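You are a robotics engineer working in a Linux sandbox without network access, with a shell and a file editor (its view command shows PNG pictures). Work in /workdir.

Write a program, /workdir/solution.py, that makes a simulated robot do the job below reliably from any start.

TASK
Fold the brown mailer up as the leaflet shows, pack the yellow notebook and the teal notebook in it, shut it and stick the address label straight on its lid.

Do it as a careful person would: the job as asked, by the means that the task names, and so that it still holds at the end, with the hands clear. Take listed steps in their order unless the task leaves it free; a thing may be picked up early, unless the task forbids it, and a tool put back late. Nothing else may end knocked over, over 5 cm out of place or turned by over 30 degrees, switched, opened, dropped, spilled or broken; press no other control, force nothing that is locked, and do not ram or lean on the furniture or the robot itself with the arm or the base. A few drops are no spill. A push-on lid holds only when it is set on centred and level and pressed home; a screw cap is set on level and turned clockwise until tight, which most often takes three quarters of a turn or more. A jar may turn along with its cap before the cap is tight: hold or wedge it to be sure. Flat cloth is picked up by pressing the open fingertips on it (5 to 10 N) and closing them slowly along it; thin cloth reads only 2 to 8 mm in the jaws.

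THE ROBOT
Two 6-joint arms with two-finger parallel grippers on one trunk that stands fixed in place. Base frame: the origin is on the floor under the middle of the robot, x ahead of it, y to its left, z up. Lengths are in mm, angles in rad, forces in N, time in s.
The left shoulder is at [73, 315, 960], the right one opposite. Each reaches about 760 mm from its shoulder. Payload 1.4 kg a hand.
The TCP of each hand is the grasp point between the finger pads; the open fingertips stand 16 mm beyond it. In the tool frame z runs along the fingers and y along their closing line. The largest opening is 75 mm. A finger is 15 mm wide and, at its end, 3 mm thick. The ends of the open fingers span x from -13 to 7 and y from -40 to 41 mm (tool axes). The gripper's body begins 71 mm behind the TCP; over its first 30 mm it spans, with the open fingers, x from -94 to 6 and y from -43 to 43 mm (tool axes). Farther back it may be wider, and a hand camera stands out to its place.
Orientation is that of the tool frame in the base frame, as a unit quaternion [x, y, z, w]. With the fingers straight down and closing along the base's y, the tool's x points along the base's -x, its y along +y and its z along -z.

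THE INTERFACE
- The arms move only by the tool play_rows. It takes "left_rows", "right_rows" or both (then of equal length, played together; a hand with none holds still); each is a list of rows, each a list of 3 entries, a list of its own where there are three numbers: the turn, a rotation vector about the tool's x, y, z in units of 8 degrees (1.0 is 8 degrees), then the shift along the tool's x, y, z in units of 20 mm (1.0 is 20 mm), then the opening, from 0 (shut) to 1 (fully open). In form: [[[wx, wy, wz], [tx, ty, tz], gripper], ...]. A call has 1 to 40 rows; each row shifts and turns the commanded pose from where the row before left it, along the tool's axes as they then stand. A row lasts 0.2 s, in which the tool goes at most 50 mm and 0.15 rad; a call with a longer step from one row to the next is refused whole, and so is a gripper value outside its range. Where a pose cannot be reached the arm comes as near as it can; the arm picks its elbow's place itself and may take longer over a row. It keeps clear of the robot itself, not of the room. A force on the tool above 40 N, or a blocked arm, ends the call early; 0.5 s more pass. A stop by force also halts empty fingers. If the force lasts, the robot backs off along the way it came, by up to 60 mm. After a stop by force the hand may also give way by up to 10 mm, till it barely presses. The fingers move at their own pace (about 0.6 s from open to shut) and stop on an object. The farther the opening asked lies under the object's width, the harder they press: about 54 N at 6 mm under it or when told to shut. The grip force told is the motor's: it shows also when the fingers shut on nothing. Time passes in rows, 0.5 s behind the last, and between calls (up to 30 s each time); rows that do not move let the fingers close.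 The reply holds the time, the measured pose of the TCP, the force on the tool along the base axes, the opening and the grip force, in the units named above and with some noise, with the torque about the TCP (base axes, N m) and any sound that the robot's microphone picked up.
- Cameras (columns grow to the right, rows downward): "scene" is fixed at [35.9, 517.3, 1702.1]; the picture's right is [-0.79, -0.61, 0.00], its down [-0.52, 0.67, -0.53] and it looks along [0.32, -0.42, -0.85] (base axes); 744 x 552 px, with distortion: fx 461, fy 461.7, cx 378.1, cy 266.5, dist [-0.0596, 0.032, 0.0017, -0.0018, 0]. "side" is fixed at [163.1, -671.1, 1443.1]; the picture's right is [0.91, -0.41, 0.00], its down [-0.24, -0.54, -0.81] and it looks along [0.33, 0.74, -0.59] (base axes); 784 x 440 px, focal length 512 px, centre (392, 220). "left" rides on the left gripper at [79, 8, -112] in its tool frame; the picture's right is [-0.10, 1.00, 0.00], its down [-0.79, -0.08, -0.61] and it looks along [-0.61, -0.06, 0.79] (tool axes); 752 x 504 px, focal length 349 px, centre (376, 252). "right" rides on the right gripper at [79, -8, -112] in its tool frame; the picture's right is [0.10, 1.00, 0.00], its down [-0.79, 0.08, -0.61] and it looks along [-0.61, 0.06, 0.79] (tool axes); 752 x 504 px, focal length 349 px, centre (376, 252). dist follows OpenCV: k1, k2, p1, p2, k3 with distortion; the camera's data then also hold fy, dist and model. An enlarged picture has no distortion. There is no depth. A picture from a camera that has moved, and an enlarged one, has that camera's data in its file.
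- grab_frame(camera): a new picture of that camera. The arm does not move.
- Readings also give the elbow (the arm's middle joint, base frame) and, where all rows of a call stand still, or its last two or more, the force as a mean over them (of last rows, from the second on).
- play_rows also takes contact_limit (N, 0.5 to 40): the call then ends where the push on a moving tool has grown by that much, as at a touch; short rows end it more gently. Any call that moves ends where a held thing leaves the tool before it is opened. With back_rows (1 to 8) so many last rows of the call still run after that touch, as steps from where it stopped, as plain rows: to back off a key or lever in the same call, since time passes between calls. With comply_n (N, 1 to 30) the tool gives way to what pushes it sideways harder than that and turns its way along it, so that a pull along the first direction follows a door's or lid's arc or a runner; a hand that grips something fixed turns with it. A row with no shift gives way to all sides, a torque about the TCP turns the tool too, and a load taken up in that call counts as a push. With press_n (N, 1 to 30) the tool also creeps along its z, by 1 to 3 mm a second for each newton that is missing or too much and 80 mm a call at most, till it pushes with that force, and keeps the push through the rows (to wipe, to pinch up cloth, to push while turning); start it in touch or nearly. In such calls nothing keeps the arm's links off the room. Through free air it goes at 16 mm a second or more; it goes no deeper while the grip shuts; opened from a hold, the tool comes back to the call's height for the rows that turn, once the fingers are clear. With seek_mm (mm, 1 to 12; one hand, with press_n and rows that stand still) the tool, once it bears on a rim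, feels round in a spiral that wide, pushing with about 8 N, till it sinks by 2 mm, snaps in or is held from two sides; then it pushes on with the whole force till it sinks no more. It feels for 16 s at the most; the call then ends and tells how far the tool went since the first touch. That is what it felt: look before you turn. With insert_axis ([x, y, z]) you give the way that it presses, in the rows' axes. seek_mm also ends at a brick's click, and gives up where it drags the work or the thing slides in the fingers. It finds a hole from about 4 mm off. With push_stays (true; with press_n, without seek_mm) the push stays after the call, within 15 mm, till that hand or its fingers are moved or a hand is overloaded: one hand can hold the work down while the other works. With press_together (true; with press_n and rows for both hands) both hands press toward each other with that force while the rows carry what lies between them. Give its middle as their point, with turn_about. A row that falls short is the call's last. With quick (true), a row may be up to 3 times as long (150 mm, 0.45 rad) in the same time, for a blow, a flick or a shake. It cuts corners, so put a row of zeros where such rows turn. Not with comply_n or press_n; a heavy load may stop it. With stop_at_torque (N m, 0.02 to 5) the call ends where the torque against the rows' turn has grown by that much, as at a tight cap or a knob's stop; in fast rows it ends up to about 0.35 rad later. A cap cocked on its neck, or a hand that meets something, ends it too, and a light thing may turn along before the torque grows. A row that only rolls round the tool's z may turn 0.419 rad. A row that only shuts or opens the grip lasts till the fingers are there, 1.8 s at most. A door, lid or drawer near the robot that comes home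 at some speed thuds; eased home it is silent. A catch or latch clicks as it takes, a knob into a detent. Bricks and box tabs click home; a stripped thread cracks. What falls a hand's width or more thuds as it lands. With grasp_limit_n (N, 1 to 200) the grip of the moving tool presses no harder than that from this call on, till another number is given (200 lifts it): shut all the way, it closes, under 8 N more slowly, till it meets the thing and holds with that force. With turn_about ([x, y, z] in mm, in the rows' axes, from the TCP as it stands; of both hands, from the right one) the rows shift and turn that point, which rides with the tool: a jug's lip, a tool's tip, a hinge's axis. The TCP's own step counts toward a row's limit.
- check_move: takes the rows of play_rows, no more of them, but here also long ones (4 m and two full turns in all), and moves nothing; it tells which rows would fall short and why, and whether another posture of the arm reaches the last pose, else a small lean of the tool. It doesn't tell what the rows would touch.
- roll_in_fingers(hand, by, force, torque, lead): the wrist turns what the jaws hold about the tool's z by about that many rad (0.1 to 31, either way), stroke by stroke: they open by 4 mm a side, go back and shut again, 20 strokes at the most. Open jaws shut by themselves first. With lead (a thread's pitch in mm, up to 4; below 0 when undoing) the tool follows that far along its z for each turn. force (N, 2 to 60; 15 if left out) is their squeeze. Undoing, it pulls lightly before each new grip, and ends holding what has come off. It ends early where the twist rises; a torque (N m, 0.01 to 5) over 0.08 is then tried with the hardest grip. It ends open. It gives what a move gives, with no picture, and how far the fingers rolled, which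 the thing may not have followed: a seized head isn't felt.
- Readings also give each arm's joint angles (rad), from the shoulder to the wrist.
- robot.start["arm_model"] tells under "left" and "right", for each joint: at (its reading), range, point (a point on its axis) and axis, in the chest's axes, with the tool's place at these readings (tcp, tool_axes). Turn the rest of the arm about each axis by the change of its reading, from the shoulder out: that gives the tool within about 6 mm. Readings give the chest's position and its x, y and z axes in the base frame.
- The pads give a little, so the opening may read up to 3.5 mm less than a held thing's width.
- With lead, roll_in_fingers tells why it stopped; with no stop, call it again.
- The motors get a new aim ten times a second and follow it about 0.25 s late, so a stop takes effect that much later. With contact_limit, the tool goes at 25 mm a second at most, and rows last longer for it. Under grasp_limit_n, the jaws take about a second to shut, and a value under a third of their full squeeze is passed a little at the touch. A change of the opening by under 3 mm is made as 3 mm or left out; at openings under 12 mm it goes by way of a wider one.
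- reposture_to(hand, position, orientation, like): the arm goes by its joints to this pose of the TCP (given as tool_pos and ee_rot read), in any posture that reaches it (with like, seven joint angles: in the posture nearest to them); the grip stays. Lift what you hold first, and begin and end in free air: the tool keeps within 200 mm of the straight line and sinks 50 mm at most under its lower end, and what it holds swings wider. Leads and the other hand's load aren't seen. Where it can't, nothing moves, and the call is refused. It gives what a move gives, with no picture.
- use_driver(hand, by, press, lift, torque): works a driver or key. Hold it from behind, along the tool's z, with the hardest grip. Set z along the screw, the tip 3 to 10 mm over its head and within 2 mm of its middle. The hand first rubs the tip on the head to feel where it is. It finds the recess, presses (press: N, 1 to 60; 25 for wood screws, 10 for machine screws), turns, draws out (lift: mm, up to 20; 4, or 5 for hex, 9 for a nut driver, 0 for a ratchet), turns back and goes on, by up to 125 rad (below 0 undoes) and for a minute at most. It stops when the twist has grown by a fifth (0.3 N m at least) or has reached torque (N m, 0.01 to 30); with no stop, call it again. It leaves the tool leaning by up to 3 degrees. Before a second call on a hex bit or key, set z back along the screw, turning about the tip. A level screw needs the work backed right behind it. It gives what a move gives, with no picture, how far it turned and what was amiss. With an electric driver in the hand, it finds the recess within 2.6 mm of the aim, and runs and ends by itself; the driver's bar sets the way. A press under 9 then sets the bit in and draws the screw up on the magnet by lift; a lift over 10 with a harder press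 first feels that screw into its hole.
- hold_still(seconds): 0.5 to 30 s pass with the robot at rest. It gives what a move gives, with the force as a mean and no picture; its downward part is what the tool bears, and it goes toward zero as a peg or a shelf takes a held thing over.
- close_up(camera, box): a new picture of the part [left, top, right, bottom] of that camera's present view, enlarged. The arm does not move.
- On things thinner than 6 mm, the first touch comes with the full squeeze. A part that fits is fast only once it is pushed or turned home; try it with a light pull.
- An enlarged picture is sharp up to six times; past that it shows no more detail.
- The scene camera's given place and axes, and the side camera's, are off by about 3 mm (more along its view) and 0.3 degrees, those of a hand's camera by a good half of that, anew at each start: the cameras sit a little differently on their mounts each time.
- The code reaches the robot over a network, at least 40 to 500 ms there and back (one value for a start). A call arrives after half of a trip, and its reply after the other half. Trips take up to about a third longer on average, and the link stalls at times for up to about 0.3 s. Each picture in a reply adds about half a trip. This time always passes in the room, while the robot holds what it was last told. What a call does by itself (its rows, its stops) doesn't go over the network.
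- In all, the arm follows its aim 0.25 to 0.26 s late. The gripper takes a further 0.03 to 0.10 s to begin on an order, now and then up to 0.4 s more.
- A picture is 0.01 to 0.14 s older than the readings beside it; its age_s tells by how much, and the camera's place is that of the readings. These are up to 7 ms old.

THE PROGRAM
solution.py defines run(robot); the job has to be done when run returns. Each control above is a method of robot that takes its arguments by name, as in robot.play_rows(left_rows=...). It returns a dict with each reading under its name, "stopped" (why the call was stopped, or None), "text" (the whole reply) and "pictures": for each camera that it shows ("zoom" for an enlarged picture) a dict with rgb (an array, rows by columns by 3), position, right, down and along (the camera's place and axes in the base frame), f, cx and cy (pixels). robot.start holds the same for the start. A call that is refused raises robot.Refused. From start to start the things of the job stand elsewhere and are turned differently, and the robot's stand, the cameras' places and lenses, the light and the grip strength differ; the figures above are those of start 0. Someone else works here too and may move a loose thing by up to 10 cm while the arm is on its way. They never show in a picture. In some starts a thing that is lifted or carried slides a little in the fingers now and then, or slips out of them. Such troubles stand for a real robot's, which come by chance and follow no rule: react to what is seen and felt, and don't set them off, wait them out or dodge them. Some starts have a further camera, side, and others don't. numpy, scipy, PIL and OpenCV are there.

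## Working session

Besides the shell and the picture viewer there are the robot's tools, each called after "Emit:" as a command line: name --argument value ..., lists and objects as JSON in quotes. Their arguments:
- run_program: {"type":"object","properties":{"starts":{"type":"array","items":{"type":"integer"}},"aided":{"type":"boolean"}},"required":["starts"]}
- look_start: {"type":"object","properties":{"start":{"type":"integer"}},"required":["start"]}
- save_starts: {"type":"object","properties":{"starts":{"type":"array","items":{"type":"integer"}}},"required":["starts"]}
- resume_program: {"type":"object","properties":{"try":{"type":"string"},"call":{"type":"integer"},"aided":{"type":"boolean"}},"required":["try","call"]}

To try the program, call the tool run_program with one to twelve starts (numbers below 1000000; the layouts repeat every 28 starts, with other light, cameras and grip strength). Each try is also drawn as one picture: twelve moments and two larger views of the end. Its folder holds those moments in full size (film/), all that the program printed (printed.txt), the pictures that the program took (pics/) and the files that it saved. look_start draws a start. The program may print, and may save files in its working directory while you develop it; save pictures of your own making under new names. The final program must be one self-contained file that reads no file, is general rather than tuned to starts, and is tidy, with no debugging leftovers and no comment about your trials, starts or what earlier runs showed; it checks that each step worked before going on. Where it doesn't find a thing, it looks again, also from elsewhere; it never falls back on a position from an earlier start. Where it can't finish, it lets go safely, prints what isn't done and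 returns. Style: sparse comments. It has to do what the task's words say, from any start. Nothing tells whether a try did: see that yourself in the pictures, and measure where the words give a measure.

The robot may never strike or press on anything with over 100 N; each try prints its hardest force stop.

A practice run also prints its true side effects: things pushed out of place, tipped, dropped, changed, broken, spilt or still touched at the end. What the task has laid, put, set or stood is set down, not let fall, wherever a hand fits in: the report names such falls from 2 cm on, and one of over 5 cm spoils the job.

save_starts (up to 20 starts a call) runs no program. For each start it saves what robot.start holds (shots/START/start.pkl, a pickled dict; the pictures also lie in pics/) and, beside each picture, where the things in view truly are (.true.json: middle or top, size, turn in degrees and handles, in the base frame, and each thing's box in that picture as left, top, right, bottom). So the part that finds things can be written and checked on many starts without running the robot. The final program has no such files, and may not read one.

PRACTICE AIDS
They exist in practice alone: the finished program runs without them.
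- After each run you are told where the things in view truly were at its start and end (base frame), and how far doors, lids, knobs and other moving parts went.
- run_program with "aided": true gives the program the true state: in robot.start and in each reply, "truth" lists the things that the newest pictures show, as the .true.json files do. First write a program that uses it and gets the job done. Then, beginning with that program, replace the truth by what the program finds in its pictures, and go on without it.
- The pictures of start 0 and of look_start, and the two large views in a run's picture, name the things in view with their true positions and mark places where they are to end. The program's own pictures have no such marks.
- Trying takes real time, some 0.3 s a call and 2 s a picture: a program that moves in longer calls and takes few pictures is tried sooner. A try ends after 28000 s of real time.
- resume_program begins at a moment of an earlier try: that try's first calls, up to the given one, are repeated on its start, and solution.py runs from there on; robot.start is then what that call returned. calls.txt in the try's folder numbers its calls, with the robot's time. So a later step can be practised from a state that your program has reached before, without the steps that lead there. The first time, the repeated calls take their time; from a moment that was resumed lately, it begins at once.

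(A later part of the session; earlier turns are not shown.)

```bash
cd /workdir && cat job.py
```

```text
SAG = pose(rot(-0.1 * X)) @ pose(None, 31 * Y)  # from the grip to the middle of the hanging label


class Job(Folder):
    """Packs, shuts and labels the folded mailer, and leads through all steps."""
    # The front fingertip's y and height, the hand's lean and its opening, as a notebook is let down along that finger.
    RUNGS = ((8, 54.5, 40, 14), (3.5, 53, 36, 30), (-15.5, 35.5, 24, 50), (-22, 23, 22, 58), (-26, 7, 20, 62), (-39, 7, 11, 62), (-39, 75, 11, 62))

    def __init__(self, robot):
        super().__init__(robot)
        self.packed, self.source, self.laid, self.labelled = [], None, False, False

    def face(self, *stations, shun=()):
        self.settle((0, -90, stations), shun=shun)

    def pack(self, colour):
        """Stands a notebook in the mailer and lowers it along the front finger."""
        rig, floor = self.rig, 1.5 + 8 * len(self.packed)
        side = 1 if self.holder[1, 3] > 0 else -1
        hand, arm = HANDS[side < 0], rig[HANDS[side < 0]]
        grip = lambda slant: at(tool(0, slant, 180), [0, 0, 23])
        leaning = lambda slant, y, rise: station(self.frame(side), pose(rot(X * np.radians(40)), [0, y, floor + 3 + rise]) @ up(47) @ grip(slant))
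        rung = lambda slant, y, z, lean, width: station(self.frame(side), at(rot(X * np.radians(lean)) @ tool(0, slant, 180), [0, y, floor + z], TIP - width / 2 * Y), width / 75)
        book = lambda: self.holder @ pose(rot(Z * np.pi * (self.holder[0, 0] < 0)), SLOTS[colour]) @ np.diag([1., side, 1, 1])
        taking = lambda slant, rise: station(up(rise) @ book(), grip(slant), 0.45)
        self.face(([hand], leaning(20, 45, 60)), ([hand], rung(20, *self.RUNGS[4])), shun=[rig.bodies(hand, taking(25, 0))[0][:16]])
        self.find_holder()
        self.stock(colour)
        card = self.card('floor')
        make = lambda slant: [(s, card) for s in (taking(slant, 105), taking(slant, 0), leaning(slant, 45, 60))] + [(rung(slant, *r), []) for r in self.RUNGS[2:6]]
        _, (slant,) = rig.either(make, [20], [25], [hand])
        self.stock()
        rig.travel(hand, *taking(slant, 50)[:2])
        rig.go(hand, taking(slant, 0), rest=2)
        rig.jaws(hand, 0, grasp_limit_n=40)
        self.note('gripped ' + self.told(colour), hand)  #DEV
        self.stock(colour)
        self.source = taking(slant, 0)[0]
        arm.load = [(BOOK, inv(self.source) @ self.holder @ pose(None, SLOTS[colour]))]
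        self.check_grip(hand)
        rig.go(hand, taking(slant, 30)[0], taking(slant, 105)[0], step=15)
        self.check_grip(hand)
        rig.travel(hand, leaning(slant, 45, 60)[0], 0)
        self.note('above ' + self.told(colour), hand)  #DEV
        self.check_grip(hand)
        rig.go(hand, leaning(slant, 50, 6), leaning(slant, 56, 0), rest=2)
        arm.load = []
        for r in self.RUNGS:
            rig.go(hand, rung(slant, *r), step=8, grasp_limit_n=200)
            self.note(f'rung {r[0]} ' + self.told(colour), hand)  #DEV
        self.waiting.remove(colour)
        marks = patch(colour, 1, np.linspace(-40, 40, 7), np.linspace(-5, 30, 5), floor + 8.5)
        seen = likeness([self.eyes.regard(hand, self.B, marks)], marks, self.B)
        print('packed', colour, seen)  #DEV
        if seen < 0.4:
            raise Stuck(f'the {colour} notebook does not show in the mailer')
        self.packed.append(colour)

    def check_grip(self, hand):
        if not 3.5 < self.rig[hand].width < 12:
            raise Stuck('the notebook is not in the fingers')

    def clasp(self, side, name, point, heading, opening, back=0, **angles):
        """The station with a panel between the jaws; heading is the fingers' direction in the flat blank."""
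        P = panel_poses(np.eye(4), {**self.seen_from(side), **angles})[name]
        way = rot(Z * np.radians(heading))
        return station(self.frame(side), P @ at(aim(way @ X, way @ Y), np.array([*point, 0]) - back * way @ X), opening)

    def pin(self, side, stations):
        """The hand from the other side presses on the notebooks."""
        hand = HANDS[side > 0]
        self.face(*[([hand], s) for s in stations()], ([other(hand)], self.press(side, 'lid')))
        self.rig.park(hand)
        card = self.card('floor', back=self.angles['back'])
        self.hold_down(other(hand), side, 'lid', [(self.rig.bodies(hand, s), card) for s in stations()])

    def twist(self, hand, name, way, most):
        """Takes a flap of the lid between the jaws and turns it in."""
        rig, start = self.rig, self.angles[name]
        rig.travel(hand, way(start, 0.6, 45)[0], 0.6)
        self.expect(**{name: (0, 0.54 * most, 80)})
        rig.go(hand, way(start, 0.6), rest=2)
        rig.jaws(hand, 0, grasp_limit_n=45)
        self.note('gripped', hand)  #DEV
        rig.go(hand, *[way(angle, 0) for angle in np.linspace(start, most, 9)], rest=12)
        self.note('twisted', hand)  #DEV
        rig.go(hand, *[way(angle, 0) for angle in np.linspace(most, 0.57 * most, 4)])
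        rig.jaws(hand, 0.35, grasp_limit_n=200)
        rig.go(hand, way(0.57 * most, 0.35, 45))

    def curl(self, side, name, crease, outward, heading, leans, length, force, **outcomes):
        """Wipes a half-folded flap on toward the lid until the other finger is behind that. Returns the stations for going on."""
        rig, hand, turn = self.rig, HANDS[side > 0], rot(Z * np.radians(heading))
        P = panel_poses(np.eye(4), self.angles)['lid']

        def way(ahead, high, push=0, behind=2.0, lean=leans[-1]):
            R = rot(X * np.radians(max(0, lean - self.angles['lid']))) @ P[:3, :3] @ aim(turn @ X, turn @ Y)
            T = at(R, apply(P, np.r_[crease, ahead] + (high + 3) * outward), TIP - (ahead + behind) / 2 * Y * np.sign(R[1, 1]))
            return station(self.frame(side), T, (ahead + behind) / 75, -push * force * np.round(P[:3, :3] @ outward))

        def arc(angle, push, behind):
            _, high, ahead = length * radial(angle)[0] - 12 * radial(max(angle, leans[0] + 7))[0]
            return way(ahead, high + 2, push, behind, np.interp(angle, [60, 105], leans))

        start = min(self.angles[name], 95)
        T, opening, _ = arc(start, 0, 14)
        self.approach(hand, pose(None, 22 * self.frame(side)[:3, :3] @ P[:3, :3] @ outward) @ T, opening)
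        self.expect(**outcomes)
        for part in (np.linspace(start, 105, 7), (118, 130, 142)):
            pushes = [min(1, (angle - start) / 15, 1.05 * radial(angle)[0][2] + (angle < 90)) for angle in part]
            rig.go(hand, *[arc(angle, push, np.interp(angle, [90, 105, 120], [14, 7, 2])) for angle, push in zip(part, pushes)], step=5, turn=0.08)
            self.note('arc', hand)  #DEV
            if rig[hand].width > 75 * rig[hand].grip + 9:
                raise Stuck('the flap has slipped off the fingertip')
        return way

    def fold_wing(self, side):
        """Bends a wing in, then squeezes it against the lid so that it springs back less."""
        rig, hand, name = self.rig, HANDS[side > 0], 'wing' + 'LR'[side > 0]
        way = lambda angle, *rest: self.clasp(side, 'wingR', (110, 192), 226, *rest, wingR=angle)
        self.pin(side, lambda: [way(112, 0), way(0, 0.6, 45)])
        if self.angles[name] < 45:
            self.twist(hand, name, way, 112)
            self.look([hand])
        if self.angles[name] >= 40:
            way = self.curl(side, name, (87.3, 182), X, 214, (0, 0), 39, 4.5, **{name: (30, 90, 125)}, lid=self.angles['lid'] + np.array([-10, 0, 12]))
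            rig.go(hand, way(19, -35, 0.45), way(19, -39, 0.2), step=4, rest=1)
            self.note('wiped', hand)  #DEV
            rig.go(hand, way(19, -39, 0.1), grasp_limit_n=35)
            rig.wait(9)
            self.note('nipped', hand)  #DEV
            rig.go(hand, way(48, -35, 0, 4), step=4, grasp_limit_n=200)
            rig.go(hand, way(48, 25, 0, 8))
        self.lift(other(hand), 70)

    def fold_tuck(self):
        way = lambda angle, *rest: self.clasp(1, 'tuck', (25, 255), 232, *rest, tuck=angle, lid=np.interp(angle, [0, 50, 88], [self.angles['lid'], 7, -7]))
        self.pin(1, lambda: [way(88, 0), way(60, 0)])
        self.twist('right', 'tuck', way, 88)
        self.expect(lid=self.angles['lid'] + np.array([-12, -2, 8]))
        self.lift('left', 70)

    def shut_way(self, lid, width, lean, force, depth=25):
        """Two fingertips astride the lid's front crease; the hand leans about the one that is on the lid, at a depth behind the crease."""
        tip = apply(panel_poses(np.eye(4), {**self.angles, 'lid': lid})['lid'], [8, 232 - depth, -1.5])
        T = standing(tool(180, np.interp(lid, [10, 45, 70], [38, 24, 10]), 0), -width / 2 * Y, width / 75)
        return station(self.B, pose(rot(X * np.radians(lean)), tip) @ T, width / 75, -force * Z)

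    def shut(self):
        """Pinches the tuck flap in and bears straight down, which doesn't push the mailer away, until the flap is behind the front wall."""
        rig, hand, way, arm = self.rig, 'right', self.shut_way, self.rig['right']
        stations = [self.clasp(1, 'tuck', (10, 255), 232, 0.5, tuck=angle) for angle in (10, 60)]
        self.face(*[([hand], s) for s in stations + [way(6, 24, 4, 8), way(24, 24, 0, 5), way(76, 24, 52, 2), way(91, 35, -10, 11)]])
        rig.park('left')
        self.curl(1, 'tuck', (10, 232), Y, 232, (60, 12), 43, 6, lid=(-10, 5, 60), tuck=(30, 70, 100))
        for force in (5, 6, 7, 8, 9.5):
            rig.go(hand, way(6, 24, 4, force), step=3, turn=0.05, rest=1)
            depth = 121.5 - np.hypot(*apply(inv(self.B @ BACK @ up(48)) @ arm.bent(), TIP + [6.5, -arm.width / 2, 0])[1:])
            self.note(f"wiped {rig.reply[hand + '_grasp_force']} {depth:.1f}", hand)  #DEV
            if depth > 22:
                break
        depth = np.clip(depth, 18, 32)
        for lid, force in ((24, 5.5), (37, 4.2), (50, 3.3), (63, 2.9), (76, 2.7)):
            rig.go(hand, way(lid, 0.8 * depth + 3, lid - 23, force, depth), step=5, turn=0.05, rest=1)
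            self.note(f"lid {lid} {rig.reply[hand + '_grasp_force']}", hand)  #DEV
        self.expect(lid=(0, 90, 95))
        for lid, more, lean, force in ((77, 2, 38, 2.7), (78, 4, 25, 3), (80, 7, 10, 3.5), (86, 10, -5, 4), (91, 10, -10, 5)):
            rig.go(hand, way(lid, depth + more, lean, force, depth), step=5, turn=0.07, rest=1)
            self.note(f'free {lid}', hand)  #DEV
        if (arm.bent() - arm.goal)[2, 3] < 18:
            rig.go(hand, way(91, depth + 10, -10, 11, depth))
            rig.wait(8)
            self.note('pressed', hand)  #DEV
        T = arm.true()
        rig.go(hand, (T, None, 0 * Z), up(15) @ T, up(70) @ T, step=6)

    def on_lid(self):
        return self.B @ pose(None, [0, 1.75, 49.5])

    def laying(self, grip, lay, height, back=0.0):
        """The tool pose that holds the label's near end over its place while the far end lies on the lid."""
        slide = 73.5 - np.sqrt(73.5 ** 2 - min(height, 73.5 * np.sin(np.radians(lay + 5))) ** 2)
        return self.on_lid() @ pose(rot(-X * np.radians(lay)), [0, slide - back - 31, height]) @ grip

    def take_label(self, hand):
        """Takes the label by its overhang and peels it off; returns the grip on it and the slope at which to lay it."""
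        rig, found = self.rig, []
        grip = lambda slant, camera: at(rot(Z * np.radians(slant)) @ aim(Y, camera * X), 0 * Z)
        taking = lambda G, pitch, bend, shift=0 * Z: self.feeder @ pose(None, np.add([0, bend, 73.5], shift)) @ pose(rot(-X * np.radians(pitch))) @ pose(None, (-31 - bend) * Y) @ G
        mate = rig.bodies(other(hand), (rig.home(other(hand)), 1, 0 * Z))
        for camera in (-rig[hand].s, rig[hand].s):
            def make(pitch, slant, lay):
                G = grip(slant, camera)
                poses = [(taking(G, pitch, -31), 0.48), (taking(G, pitch, -31) @ up(-30), 0.48), (taking(G, pitch, -18, [0, -25, 45]), 0)]
                poses += [(self.laying(G, lay, *place), 0) for place in ((6, 0), (75, 0), (10, 30))]
                return [((T, opening, 0 * Z), mate, []) for T, opening in poses]

            found.append((*rig.fit(hand, make, [36, 15 * rig[hand].s, 33], [24, 30, 20]), camera))
            if found[-1][0] > 5:
                break
        mark, (pitch, slant, lay), camera = max(found, key=lambda option: option[0])
        if mark == -np.inf:
            raise Stuck('there is no room to take the label')
        G = grip(slant, camera)
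        rig.park(other(hand))
        rig.travel(hand, taking(G, pitch, -31) @ up(-30), 0.48, rest=3)
        view = self.eyes.shoot(hand)
        for edge in (4, 1.5):
            seen, self.feeder = polish([view], label_marks(edge), self.feeder, (edge / 2, edge / 4), 0.5)
        self.found('label near', self.feeder, [seen])  #DEV
        if seen < 0.15:
            self.feeder[2, 3] = TABLE + 1.5
            raise Stuck('the label is not where it was')
        rig.go(hand, taking(G, pitch, -31), step=8, rest=2)
        rig.go(hand, (taking(G, pitch, -18), 0.1), step=2, grasp_limit_n=25)
        rig.jaws(hand, 0)
        self.note('gripped ' + self.told_label(), hand)  #DEV
        self.source = taking(G, pitch, -18)
        rig.go(hand, *[taking(G, pitch, -18, shift) for shift in ([0, -8, 18], [0, -16, 42], [0, -21, 68])], step=5, rest=1)
        self.note('peeled ' + self.told_label(), hand)  #DEV
        rig[hand].load = [(LABEL, inv(G) @ pose(None, 31 * Y))]
        return G, lay

    def measure_grip(self, hand, G):
        """The grip on the label as the other hand's camera sees it, against the lid."""
        arm = self.rig[hand]
        load, arm.load, T = arm.load, [], arm.true() @ inv(G) @ SAG
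        self.rig.things['label'] = [(LABEL, T)]
        try:
            view = self.eyes.regard(other(hand), T, label_marks(3, 1.5), (), T[2, :3], 0.98)
        finally:
            arm.load = load
            del self.rig.things['label']
        for edge in (8, 4, 1.5):
            seen, T = polish([view], label_marks(edge, 1.5, 'white'), T, (edge / 2, edge / 4))
        self.found('label held', T, [seen])  #DEV
        if seen < 0.35:
            raise Stuck('the label is not in the fingers')
        return SAG @ inv(T) @ arm.goal

    def label(self):
        rig = self.rig
        hand = HANDS[int(self.feeder[1, 3] < 0)]
        side, helper = -rig[hand].s, other(hand)
        pressing = lambda force: lambda x: station(self.on_lid() @ np.diag([side, 1., 1, 1]), standing(tool(*x[2:]), [*x[:2], 0]), 0, -force * Z)
        self.face(([helper], pressing(6)([-5, 18, 0, 25, 300])), ([hand], (self.laying(at(aim(Y, side * X), 0 * Z), 40, 6), 0, 0 * Z)))
        self.find_feeder()
        G, lay = self.take_label(hand)
        rig.travel(hand, self.laying(G, lay, 73.5 * np.sin(np.radians(lay + 5)) + 22), 0, rest=3, pace=0.6)
        self.note('above ' + self.told_label(), hand)  #DEV
        G = self.measure_grip(hand, G)
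        way = lambda height, back=0, opening=0: (self.laying(G, lay, height, back), opening, 0 * Z)
        mates = [(rig.bodies(hand, s), []) for s in (way(5), way(70), way(12, 0, 0.25), way(12, 35, 0.25))]
        self.hold(helper, pressing(7), [-62, 15, 0, 30, 300], [12, 27, 60, 20, 70], mates)
        self.expect(lid=(20, 90, 95))
        rig[hand].load = []
        for height in (55, 35, 20, 5):
            rig.go(hand, way(height), step=5, rest=1)
            self.note(f'down {height} ' + self.told_label(), hand)  #DEV
        self.lift(helper, 12)
        self.hold(helper, pressing(6), [-5, 20, 0, 28, 300], [10, 10, 60, 18, 70], mates[:1] + mates[2:])
        rig.go(hand, way(9, 0, 0.2), rest=3, grasp_limit_n=200)
        rig.go(hand, way(9, 35, 0.2), step=3, rest=1)
        self.note('let go ' + self.told_label(), hand, helper)  #DEV
        self.laid = True
        self.lift(helper, 30)

    def smooth_label(self):
        """Dabs the label down row by row, since wiping would drag the mailer along, and checks where it is."""
        rig = self.rig
        way = lambda lean, y, rise=0, force=0: station(self.on_lid(), standing(tool(90, lean, 270), [0, y, rise], 0.45), 0.45, -force * Z)
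        self.face(*[(HANDS, way(15, y, 0, 6)) for y in (36, -36)])
        hand, (lean,) = rig.either(lambda lean: [(way(lean, y, 0, 6), []) for y in (36, -36)], [15], [25])
        self.approach(hand, *way(lean, 36, 20)[:2])
        rig.go(hand, *[way(lean, y, *moment) for y in np.linspace(36, -36, 8) for moment in ((6, 0), (0, 0), (0, 7), (0, 7), (0, 0), (6, 0))], step=8)
        self.note('dabbed ' + self.told_label(), hand)  #DEV
        self.lift(hand)
        T = self.on_lid()
        view = self.eyes.regard(hand, T, label_marks(3, 1.5))
        for edge in (10, 5, 1.5):
            seen, T = polish([view], label_marks(edge, 1.5, 'white'), T, (edge / 2, edge / 4))
        off = inv(self.on_lid()) @ T
        self.found('label stuck', T, [seen, *off[:2, 3], np.degrees(yaw_of(off))])  #DEV
        self.labelled = seen > 0.5
        if self.labelled and (np.hypot(*off[:2, 3]) > 12 or abs(yaw_of(off)) > 0.14):
            print('Not done well: the label is off the middle of the lid, or askew.')

    def let_go(self):
        """After a mishap: puts back what a hand holds, opens the fingers and lifts both hands."""
        rig = self.rig
        for hand, arm in rig.arms.items():
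            with contextlib.suppress(Stuck):
                if arm.load and (arm.width > 3.5 or arm.load[0][0] is LABEL):
                    if np.linalg.norm((arm.true() - self.source)[:3, 3]) > 20:
                        rig.travel(hand, up(105) @ self.source)
                    rig.go(hand, self.source, step=8)
            arm.load, arm.tip = [], TIP
            with contextlib.suppress(Stuck):
                rig.go(hand, (arm.true(), min(1, max(arm.grip, arm.width / 75 + 0.3)), 0 * Z), rest=2, grasp_limit_n=200)
                if arm.true()[2, 3] < TABLE + 210:
                    self.lift(hand, 70)
        if self.holder is not None:
            self.stock()

    def step(self, what, done, move, *numbers):
        """Makes a move, looks at what came of it, and makes it again until it has worked."""
        for attempt in range(5):
            if done():
                return
            self.wary = not attempt
            self.begin(what, attempt)  #DEV
            try:
                move(*numbers)
            except Stuck as trouble:
                print(f'Trying again to {what}: {trouble}.')
                self.let_go()
            with contextlib.suppress(Stuck):
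                self.rig.clear()
            if self.rig.floor == TABLE:
                self.look()
        if not done():
            raise Stuck(f'could not {what}')

    def steps(self):
        past = lambda name, angle: lambda: self.angles[name] > angle or self.closed()
        yield 'find the things', lambda: self.rig.floor == TABLE, self.survey
        yield 'lift the front wall', past('front', 12), self.lift_front
        yield 'fold the back wall', past('back', 76), self.fold_back
        yield 'fold the front wall', past('front', 76), self.fold_front
        for side in (1, -1):
            yield 'lift a side flap', lambda: self.side_lifted(side), self.lift_side, side
            yield 'fold a side wall', lambda: 'LR'[side > 0] in self.locked, self.fold_side, side
        for colour in SLOTS:
            yield f'pack the {colour} notebook', lambda: colour not in self.waiting, self.pack, colour
        for side in (-1, 1):
            yield 'fold a wing of the lid', past('wing' + 'LR'[side > 0], 85), self.fold_wing, side
        yield 'bend the tuck flap', past('tuck', 35), self.fold_tuck
        yield 'shut the lid', self.closed, self.shut
        yield 'stick the label on', lambda: self.laid, self.label
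        yield 'shut the lid', self.closed, self.shut
        yield 'smooth the label down', lambda: self.labelled, self.smooth_label
        yield 'shut the lid', self.closed, self.shut


def run(robot):
    job = Job(robot)
    try:
        for step in job.steps():
            job.step(*step)
    except (Stuck, robot.Refused) as trouble:
        print(f'Not done, nor what comes after it: {trouble}.')
        job.let_go()
    with contextlib.suppress(Stuck):
        job.rig.clear()
```

```bash
cd /workdir && cat bench.py
```

```text
BOOK = block((-73, 73), (-4, 4), (-47, 47))
HOLDER = block((-60, 60), (-52, 52), (-1.5, 32))
FEEDER = [block((-60, 60), (-9, 99), (-1.5, 73.5)), block((-50, 50), (-19, -9), (63.5, 73.5))]
LABEL = block((-30, 30), (-42.5, 42.5), (-1, 1))
FRONT, BACK, SIDE = pose(rot(Z * np.pi), -62.5 * Y), pose(None, 62.5 * Y), pose(rot(-Z * np.pi / 2), 98.2 * X)
TOP = SIDE @ pose(None, 48 * Y)
NOBODY = ([], [])
SHUT = dict(lid=91, tuck=88, wingL=91, wingR=91)


def at(R, p, tip=TIP):
    """The tool pose with orientation R that has a point of the tool at p."""
    return pose(R, np.asarray(p, float) - R @ np.asarray(tip, float))


def up(height):
    return pose(None, height * Z)


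def tool(toward, lean, camera):
    """Fingers leaning from straight down toward a bearing, the camera at another bearing (degrees)."""
    a, t, c = np.radians([toward, lean, camera])
    return rot(t * np.array([np.sin(a), -np.cos(a), 0])) @ aim(-Z, [np.cos(c), np.sin(c), 0])


def standing(R, p, opening=0.0):
    """Like at, with the lowest point of the fingers at the height of p."""
    T = at(R, p)
    return up(p[2] - lowest([(f, T @ pose(None, [0, s * 37.5 * opening, 0])) for s in (1, -1) for f in FINGERS[s]])) @ T


def station(frame, T, opening=0.0, push=0 * Z):
    """A tool pose with its opening and push, given in a frame that may be a mirror image."""
    return frame @ T @ np.diag([1, np.sign(np.linalg.det(frame)), 1, 1]), opening, frame[:3, :3] @ push


def radial(angle):
    """Along a flap folded by an angle about the x axis, and square to it in the way it folds."""
    c, s = np.cos(np.radians(angle)), np.sin(np.radians(angle))
    return np.array([0, c, s]), np.array([0, -s, c])


class Routes:
    """The cheapest ways along which the mailer can slide, on a grid of x, y and yaw."""
    NEXT = np.stack(np.mgrid[-1:2, -1:2, -1:2], -1)
    LENGTHS = np.linalg.norm(NEXT * [15, 15, 26], axis=-1)

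    def __init__(self, angles, things, rim, depth, left, x):
        self.grid = np.stack(np.meshgrid(x + np.arange(-90, 181, 15), np.arange(-345, 346, 15), np.arange(0, 360, 10), indexing='ij'), -1)
        self.outline = np.vstack([apply(T, CUT[name][0]) for name, T in panel_poses(np.eye(4), angles).items()])[::4]
        self.rim, free = rim, np.zeros((400, 250), np.uint8)
        free[:int(left / 4) + 200, 30:int(depth / 4)] = 1
        for parts in things:
            cv2.fillConvexPoly(free, cv2.convexHull(np.int32(corners(parts)[:, :2] / 4 + [0, 200])), 0)
        self.room = 4 * (cv2.distanceTransform(free, cv2.DIST_L2, 5) - cv2.distanceTransform(1 - free, cv2.DIST_L2, 5))
        self.tolls = np.array([self.toll(row) for row in self.grid])
        self.tolls[[0, -1]] = self.tolls[:, [0, -1]] = 1e4

    def toll(self, places):
        """What it costs to come near other things or the table's edge."""
        P = (places[..., :1] + 1j * places[..., 1:2]) + np.exp(1j * np.radians(places[..., 2:])) * (self.outline[:, 0] + 1j * self.outline[:, 1])
        room = self.room[np.clip(P.imag / 4 + 200, 0, 399).astype(int), np.clip(P.real / 4, 0, 249).astype(int)].min(-1)
        overhang = self.rim + 68 - np.minimum(P.real.mean(-1) + 15, places[..., 0])
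        return (np.maximum(35 - room, 0) / 6) ** 2 + 20 * np.maximum(5 - room, 0) + (np.maximum(overhang, 0) / 4) ** 2

    def spread(self, place):
        self.costs = np.full(self.tolls.shape, 1e7)
        self.costs.flat[np.linalg.norm(apart(self.grid, place), axis=-1).argmin()] = 0
        for _ in range(60):
            self.costs = np.minimum(self.costs, self.tolls + grey_erosion(self.costs, structure=-self.LENGTHS, mode='wrap'))

    def way_to(self, cell):
        """The poses that lead to a cell, without the start."""
        way = []
        while self.costs[cell] > 0:
            way.insert(0, placed(self.grid[cell]))
            cells = (cell + self.NEXT.reshape(-1, 3)) % self.costs.shape
            cell = tuple(cells[np.argmin(self.costs[tuple(cells.T)] + np.where(self.LENGTHS > 0, self.LENGTHS, 1e7).ravel())])
        return way


def placed(place):
    return flat_pose(*place[:2], np.radians(place[2]))


def apart(places, place):
    d = places - np.asarray(place, float)
    d[..., 2] = np.degrees(wrap(np.radians(d[..., 2])))
    return d


class Bench:
    """Knows where things stand, and slides the mailer to where the hands have room."""
    FINE = np.r_[0.7, 0.7, 0.5, [1.5] * (len(NAMES) - 1)]

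    def __init__(self, robot):
        self.rig = Mover(robot)
        self.eyes = Eyes(self.rig)
        self.B, self.angles, self.loose, self.locked = None, dict.fromkeys(NAMES[1:], 0.0), {}, []
        self.holder, self.feeder, self.waiting = None, None, list(SLOTS)
        self.depth, self.wary, self.settled = 630.0, False, None

    def survey(self):
        rig, eyes, views = self.rig, self.eyes, []
        if self.B is None:
            self.B, views = eyes.calibrate()
            self.update()
            self.depth = max(self.depth, corners(rig.things['mailer'])[:, 0].max() + 10)
            self.widen(rig.things['mailer'])
        views += [eyes.shoot(c) for c in eyes.offsets]
        for hand in HANDS:
            views.append(eyes.scan(hand))
            rig.park(hand)
        rig.rim = rig.rim or table_edge(views)
        self.find_holder(views)
        self.find_feeder(views)
        rig.floor, rig.depth = TABLE, max(self.depth + 25, self.holder[0, 3] + 125, self.feeder[0, 3] + 60)

    def widen(self, parts):
        """The room's wall is some way beyond whatever stands on the table."""
        self.rig.wall = max(self.rig.wall, corners(parts)[:, 1].max() + 45)

    def find(self, what, marks, T, views, *sight):
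        """Looks at a thing from new places until two pictures agree on where it is; T is where it was last seen."""
        yaws, fresh, wrong = np.arange(0, 360, 6) if T is None else np.degrees(yaw_of(T)) + np.arange(-48, 49, 6), [], []
        T = locate(views, marks, yaws)[1] if T is None else T
        for attempt in range(10):
            hand = HANDS[attempt % 2 if attempt in (4, 5) else int(T[1, 3] < 0)]
            self.rig.park(other(hand))
            fresh.append(self.eyes.scan(hand, views) if attempt in (4, 5) else self.eyes.regard(hand, T, marks, fresh, *sight))
            T = locate([*views, *fresh], marks, yaws, wrong=wrong)[1]
            best = sorted(fresh, key=lambda view: likeness([view], marks, T))[-2:]
            score, T = polish(best, marks, T, (2, 1))
            self.found(what, T, [likeness([v], marks, T) for v in fresh])  #DEV
            if score > 1 and likeness(best[:1], marks, T) > 0.3:
                return T
            if attempt % 2 and score < 0.9 and len(views):
                wrong.append(T[:2, 3])
                T = locate([*views, *fresh], marks, yaws, wrong=wrong)[1]
        raise Stuck(f'the {what} is not in sight')

    def find_holder(self, views=()):
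        marks = [mark for colour in self.waiting for mark in book_marks(colour, SLOTS[colour][1])]
        self.holder = self.find('notebook holder', marks, self.holder, views, Y, 0.6)
        self.stock()
        self.widen(self.rig.things['holder'])

    def stock(self, without=None):
        self.rig.things['holder'] = [(HOLDER, self.holder)] + [(BOOK, self.holder @ pose(None, SLOTS[c])) for c in self.waiting if c != without]

    def find_feeder(self, views=()):
        self.feeder = self.find('label', FEEDER_MARKS, self.feeder, views)
        self.rig.things['feeder'] = [(part, self.feeder) for part in FEEDER]

    def update(self):
        coming = {name: middle for name, (_, middle, _) in self.loose.items()}
        self.rig.things['mailer'] = card_solids(self.B, self.angles) + (card_solids(self.B, {**self.angles, **coming}) if coming else [])

    def closed(self):
        """A lid whose tuck flap isn't behind the front wall springs up farther than this."""
        return bool(self.angles['lid'] > 66) and len(self.locked) == 2

    def expect(self, **outcomes):
        """Notes the lowest, likeliest and highest angle at which creases will rest after the coming move."""
        self.loose.update(outcomes)
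        self.update()

    def tracker(self, views, B, shift, ranges):
        fast = [name + tag for tag in self.locked for name in ('fear', 'bear', 'outer', 'top', 'inner')]
        covered = [name for name in fast if 'ear' in name] + ['wingL', 'wingR', 'tuck'] * self.closed()
        sigma = [0.3 if name in fast + covered else np.ptp(ranges[name]) / 2 if name in ranges else 3 for name in NAMES[1:]]
        return Tracker(views, Tracker.pack(B, self.angles), np.r_[shift, shift, shift / 2, sigma], covered)

    def track(self, views, shift, ranges):
        """The best fit to some views, with its quality; a poor one is tried again from a rough search."""
        fits = []
        for widened, (turn, enough) in enumerate(((0, 0.72), (44, 0.55), (44, 0.5), (180, 0))):
            B = self.B
            if turn:
                B = locate(views, mailer_marks(self.angles), np.degrees(yaw_of(B)) + np.arange(-turn, turn + 1, 4), B[:2, 3], 140)[1]
            if widened == 2:
                ranges = {name: (-30, 130) for name in NAMES[1:] if name[-1] not in self.locked or 'wing' in name}
            tracker = self.tracker(views, B, shift, ranges)
            fits.append((tracker.search(ranges) - 0.04 * widened, tracker))
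            if max(quality for quality, _ in fits) > enough:
                break
        return max(fits, key=lambda fit: fit[0])

    def look(self, hands=HANDS, shift=6.0):
        """Measures the mailer; each picture is taken from where it tells the most."""
        eyes, ranges = self.eyes, {name: (low, high) for name, (low, _, high) in self.loose.items()}
        self.angles.update({name: middle for name, (_, middle, _) in self.loose.items()})
        tracker, views = self.tracker([], self.B, shift, ranges), []
        middle = corners(card_solids(self.B, self.angles)).mean(0)
        wanted = [0, 1, 2] + [NAMES.index(name) + 2 for name in ranges]
        worth = lambda view: -0.5 * np.log(tracker.foresee(view)[1] + self.FINE ** 2) @ np.where(np.isin(np.arange(len(self.FINE)), wanted), 1, 0.3)
        for attempt in range(5):
            views = views[-2:] + [eyes.peek(hands, middle, worth, views)]
            if not attempt:
                count, camera = max([(0, '')] + [(tracker.foresee(eyes.preview(c))[0], c) for c in eyes.offsets])
                views += [eyes.shoot(camera, middle, 280)] if count > 50 else []
            quality, fit = self.track(views, shift, ranges)
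            sure = np.all(np.diag(fit.spread)[wanted] < 6 * self.FINE[wanted] ** 2) and len(views) > 1
            self.looked(quality, fit, views, sure)  #DEV
            if quality > (0.6 if attempt < 3 else 0.45) and (sure or attempt):
                self.B, angles = fit.unpack(fit.state)
                self.angles.update(angles)
                self.angles.update(SHUT if self.closed() else {})
                self.loose = {}
                return self.update()
            tracker = fit if quality > 0.6 else tracker
        raise Stuck('the mailer is not in sight')

    def approach(self, hand, T, opening):
        """Goes to a pose near the mailer, and makes sure that it has not been moved meanwhile."""
        self.rig.travel(hand, T, opening, rest=2)
        if self.wary and not self.loose:
            self.wary, tracker = False, self.tracker([self.eyes.shoot(hand)], self.B, 2.0, {})
            tracker.fit((5, 4, 3))
            self.glanced(tracker)  #DEV
            if tracker.found.sum() < 0.4 * (tracker.sought.sum() - 30):
                raise Stuck('the mailer has been moved')

    def put(self, hand, T, opening, push):
        self.approach(hand, up(30) @ T, opening)
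        above, touching = (up(4) @ T, opening, 0 * Z), (T, opening, -1.5 * Z)
        self.rig.go(hand, above, above, touching, touching, touching, (T, opening, push), step=10)

    def lift(self, hand, height=60):
        T = self.rig[hand].true()
        self.rig.go(hand, (T, None, 0 * Z), up(height) @ T, step=15)

    def frame(self, side):
        return self.B @ np.diag([side, 1., 1, 1])

    def settle(self, *options, shun=()):
        """Slides the mailer until the hands have room. Each option is (y, yaw, stations): the place liked best, and
        the (hands, station) that must be possible for the mailer as it stands. Returns the number of the one reached."""
        rig, x, before, known = self.rig, max(400, self.rig.rim + 72), inv(self.B), {}
        routes = Routes(self.angles, [rig.things['holder'], rig.things['feeder'], *shun], rig.rim, self.depth, rig.wall - 15, x)

        def dislike(k, places):
            return 2 * routes.toll(places) + np.abs(apart(places, [x, *options[k][:2]])) @ [1 / 3, 1 / 8, 1 / 1.5]

        def cramp(k, place):
            if (k, *place) not in known:
                D = placed(place) @ before
                rooms = [max(rig.clearance(h, (D @ T, opening, D[:3, :3] @ push), NOBODY, [], 16) for h in hands) for hands, (T, opening, push) in options[k][2]]
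                known[(k, *place)] = sum((16 - room) ** 2 / 4 for room in rooms)
            return known[(k, *place)]

        dislikes = np.array([[dislike(k, row) for row in routes.grid] for k in range(len(options))])
        inertia, self.settled = 10 * (self.settled == options[0][:2]), options[0][:2]
        for moves in range(14):
            here = Tracker.pack(self.B, self.angles)[:3]
            stay, option = min((dislike(k, here) + cramp(k, here), k) for k in range(len(options)))
            routes.spread(here)
            costs, best, goal = dislikes + 0.04 * routes.costs, stay - 10 - (3 * moves or inertia), None
            for i in np.argsort(costs, axis=None)[:400]:
                k, *cell = np.unravel_index(i, costs.shape)
                if costs.flat[i] >= best:
                    break
                cost = costs.flat[i] + cramp(k, routes.grid[tuple(cell)])
                if cost < best:
                    best, goal = cost, tuple(cell)
            print('settle', here, round(stay), '->', goal and routes.grid[goal], round(best), len(known))  #DEV
            if goal is None or moves > 11 and stay < best + 40:
                return option
            way = routes.way_to(goal) or [placed(routes.grid[goal])]
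            self.carry(way) if self.angles['front'] > 70 and self.angles['lid'] < 30 else self.drag(way[:6][-1])
        raise Stuck('the mailer does not get to where the hands have room')

    def drag(self, goal):
        """Slides the mailer toward a pose with two fingertips on it. It follows only in part, and turns only while it slides, so they go farther and in loops."""
        rig, options, force, start = self.rig, [], 10, self.B
        turn, shares = wrap(yaw_of(goal) - yaw_of(start)), np.linspace(0, 1, 6)
        height = 49.5 if self.closed() else 1.5

        def way(T, s):
            A = start @ T
            return pose(rot(2.2 * turn * s * Z) @ A[:3, :3], (A + 1.3 * (blend(start, goal, s) @ T - A))[:3, 3])

        for hand in HANDS:
            for x, y, camera in np.ndindex(3, 6 if self.angles['back'] < 3 else 2, 12):
                T = standing(tool(0, 0, 30 * camera), [40 * x - 40, 40 * y - 20, height], 1.0)
                slack = np.minimum.accumulate([min(rig[hand].slack(way(T, s)), (way(T, s)[0, 3] - rig.rim - 45) / 100) for s in shares])
                n = int(np.sum(slack >= 0.1))
                if n > 1:
                    options.append((n + 2 * min(slack[n - 1], 0.4) - np.hypot(40 * x - 40, 40 * y - 60) / 400, n, hand, T))
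        walls = lambda s: card_solids(blend(start, goal, s), self.angles, ['floor']) if self.angles['back'] > 45 > self.angles['lid'] else []
        for _, n, hand, T in sorted(options, key=lambda option: -option[0]):
            if all(rig.clearance(hand, (way(T, s), 1, -force * Z), NOBODY, walls(s)) > 6 for s in shares[:n]):
                break
        else:
            raise Stuck('no hand reaches the mailer')
        rig.park(other(hand))
        self.put(hand, way(T, 0), 1, -force * Z)
        end = shares[n - 1]
        loops = np.ceil(max(500 * abs(turn) * end - np.linalg.norm((way(T, end) - way(T, 0))[:3, 3]) - 8, 0) / 130)
        poses = [pose(None, rot(2 * np.pi * loops * s * Z)[0] * min(22, 90 * loops * min(s, 1 - s))) @ way(T, s * end) for s in np.linspace(0, 1, int(10 * loops) + n)]
        rig.go(hand, *[(B, 1, force * (0.42 * unit((B - A)[:3, 3]) - Z)) for A, B in zip(poses, poses[1:])], step=16, rest=2)
        self.note(f'dragged {loops} to {Tracker.pack(blend(start, goal, end), self.angles)[:3]}', hand)  #DEV
        self.B = blend(start, goal, 0.85 * end)
        self.update()
        self.lift(hand, 35)
        self.look([hand], 15)

    def carry(self, way):
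        """Takes the mailer by its front wall and slides it along as much of a way as one grip allows."""
        rig, angle = self.rig, self.angles['front']
        way = [self.B] + [way[i] for i in np.unique(np.round(np.linspace(-1, len(way) - 1, 6)[1:]).clip(0).astype(int))]
        grip = lambda x, slant, camera, lean: FRONT @ at(rot(X * np.radians(angle - 90 + lean)) @ tool(0, slant, 180 * (camera > 0)), x * X + 24 * radial(angle + lean)[0])
        for n in range(len(way), 1, -1):
            moments = [(B, rise, card_solids(B, self.angles, ['front'])) for B, rise in [(way[n - 1], 38), (way[0], 38)] + [(B, 0) for B in way[:n]]]
            with contextlib.suppress(Stuck):
                hand, found = rig.either(lambda *x: [((up(rise) @ B @ grip(*x), 0.3, 0 * Z), card) for B, rise, card in moments], [0, 0, 0, 12], [55, 25, 50, 10])
                break
        else:
            raise Stuck('no hand reaches the front wall')
        T = grip(*found)
        self.approach(hand, up(38) @ self.B @ T, 0.5)
        rig.go(hand, self.B @ T)
        rig.jaws(hand, 0, grasp_limit_n=20)
        self.note('gripped', hand)  #DEV
        rig.go(hand, *[B @ T for B in way[1:n]], step=18, rest=2)
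        self.B = way[n - 1]
        self.update()
        rig.jaws(hand, 0.5, grasp_limit_n=200)
        rig.go(hand, up(38) @ self.B @ T)
        self.look([hand])
```

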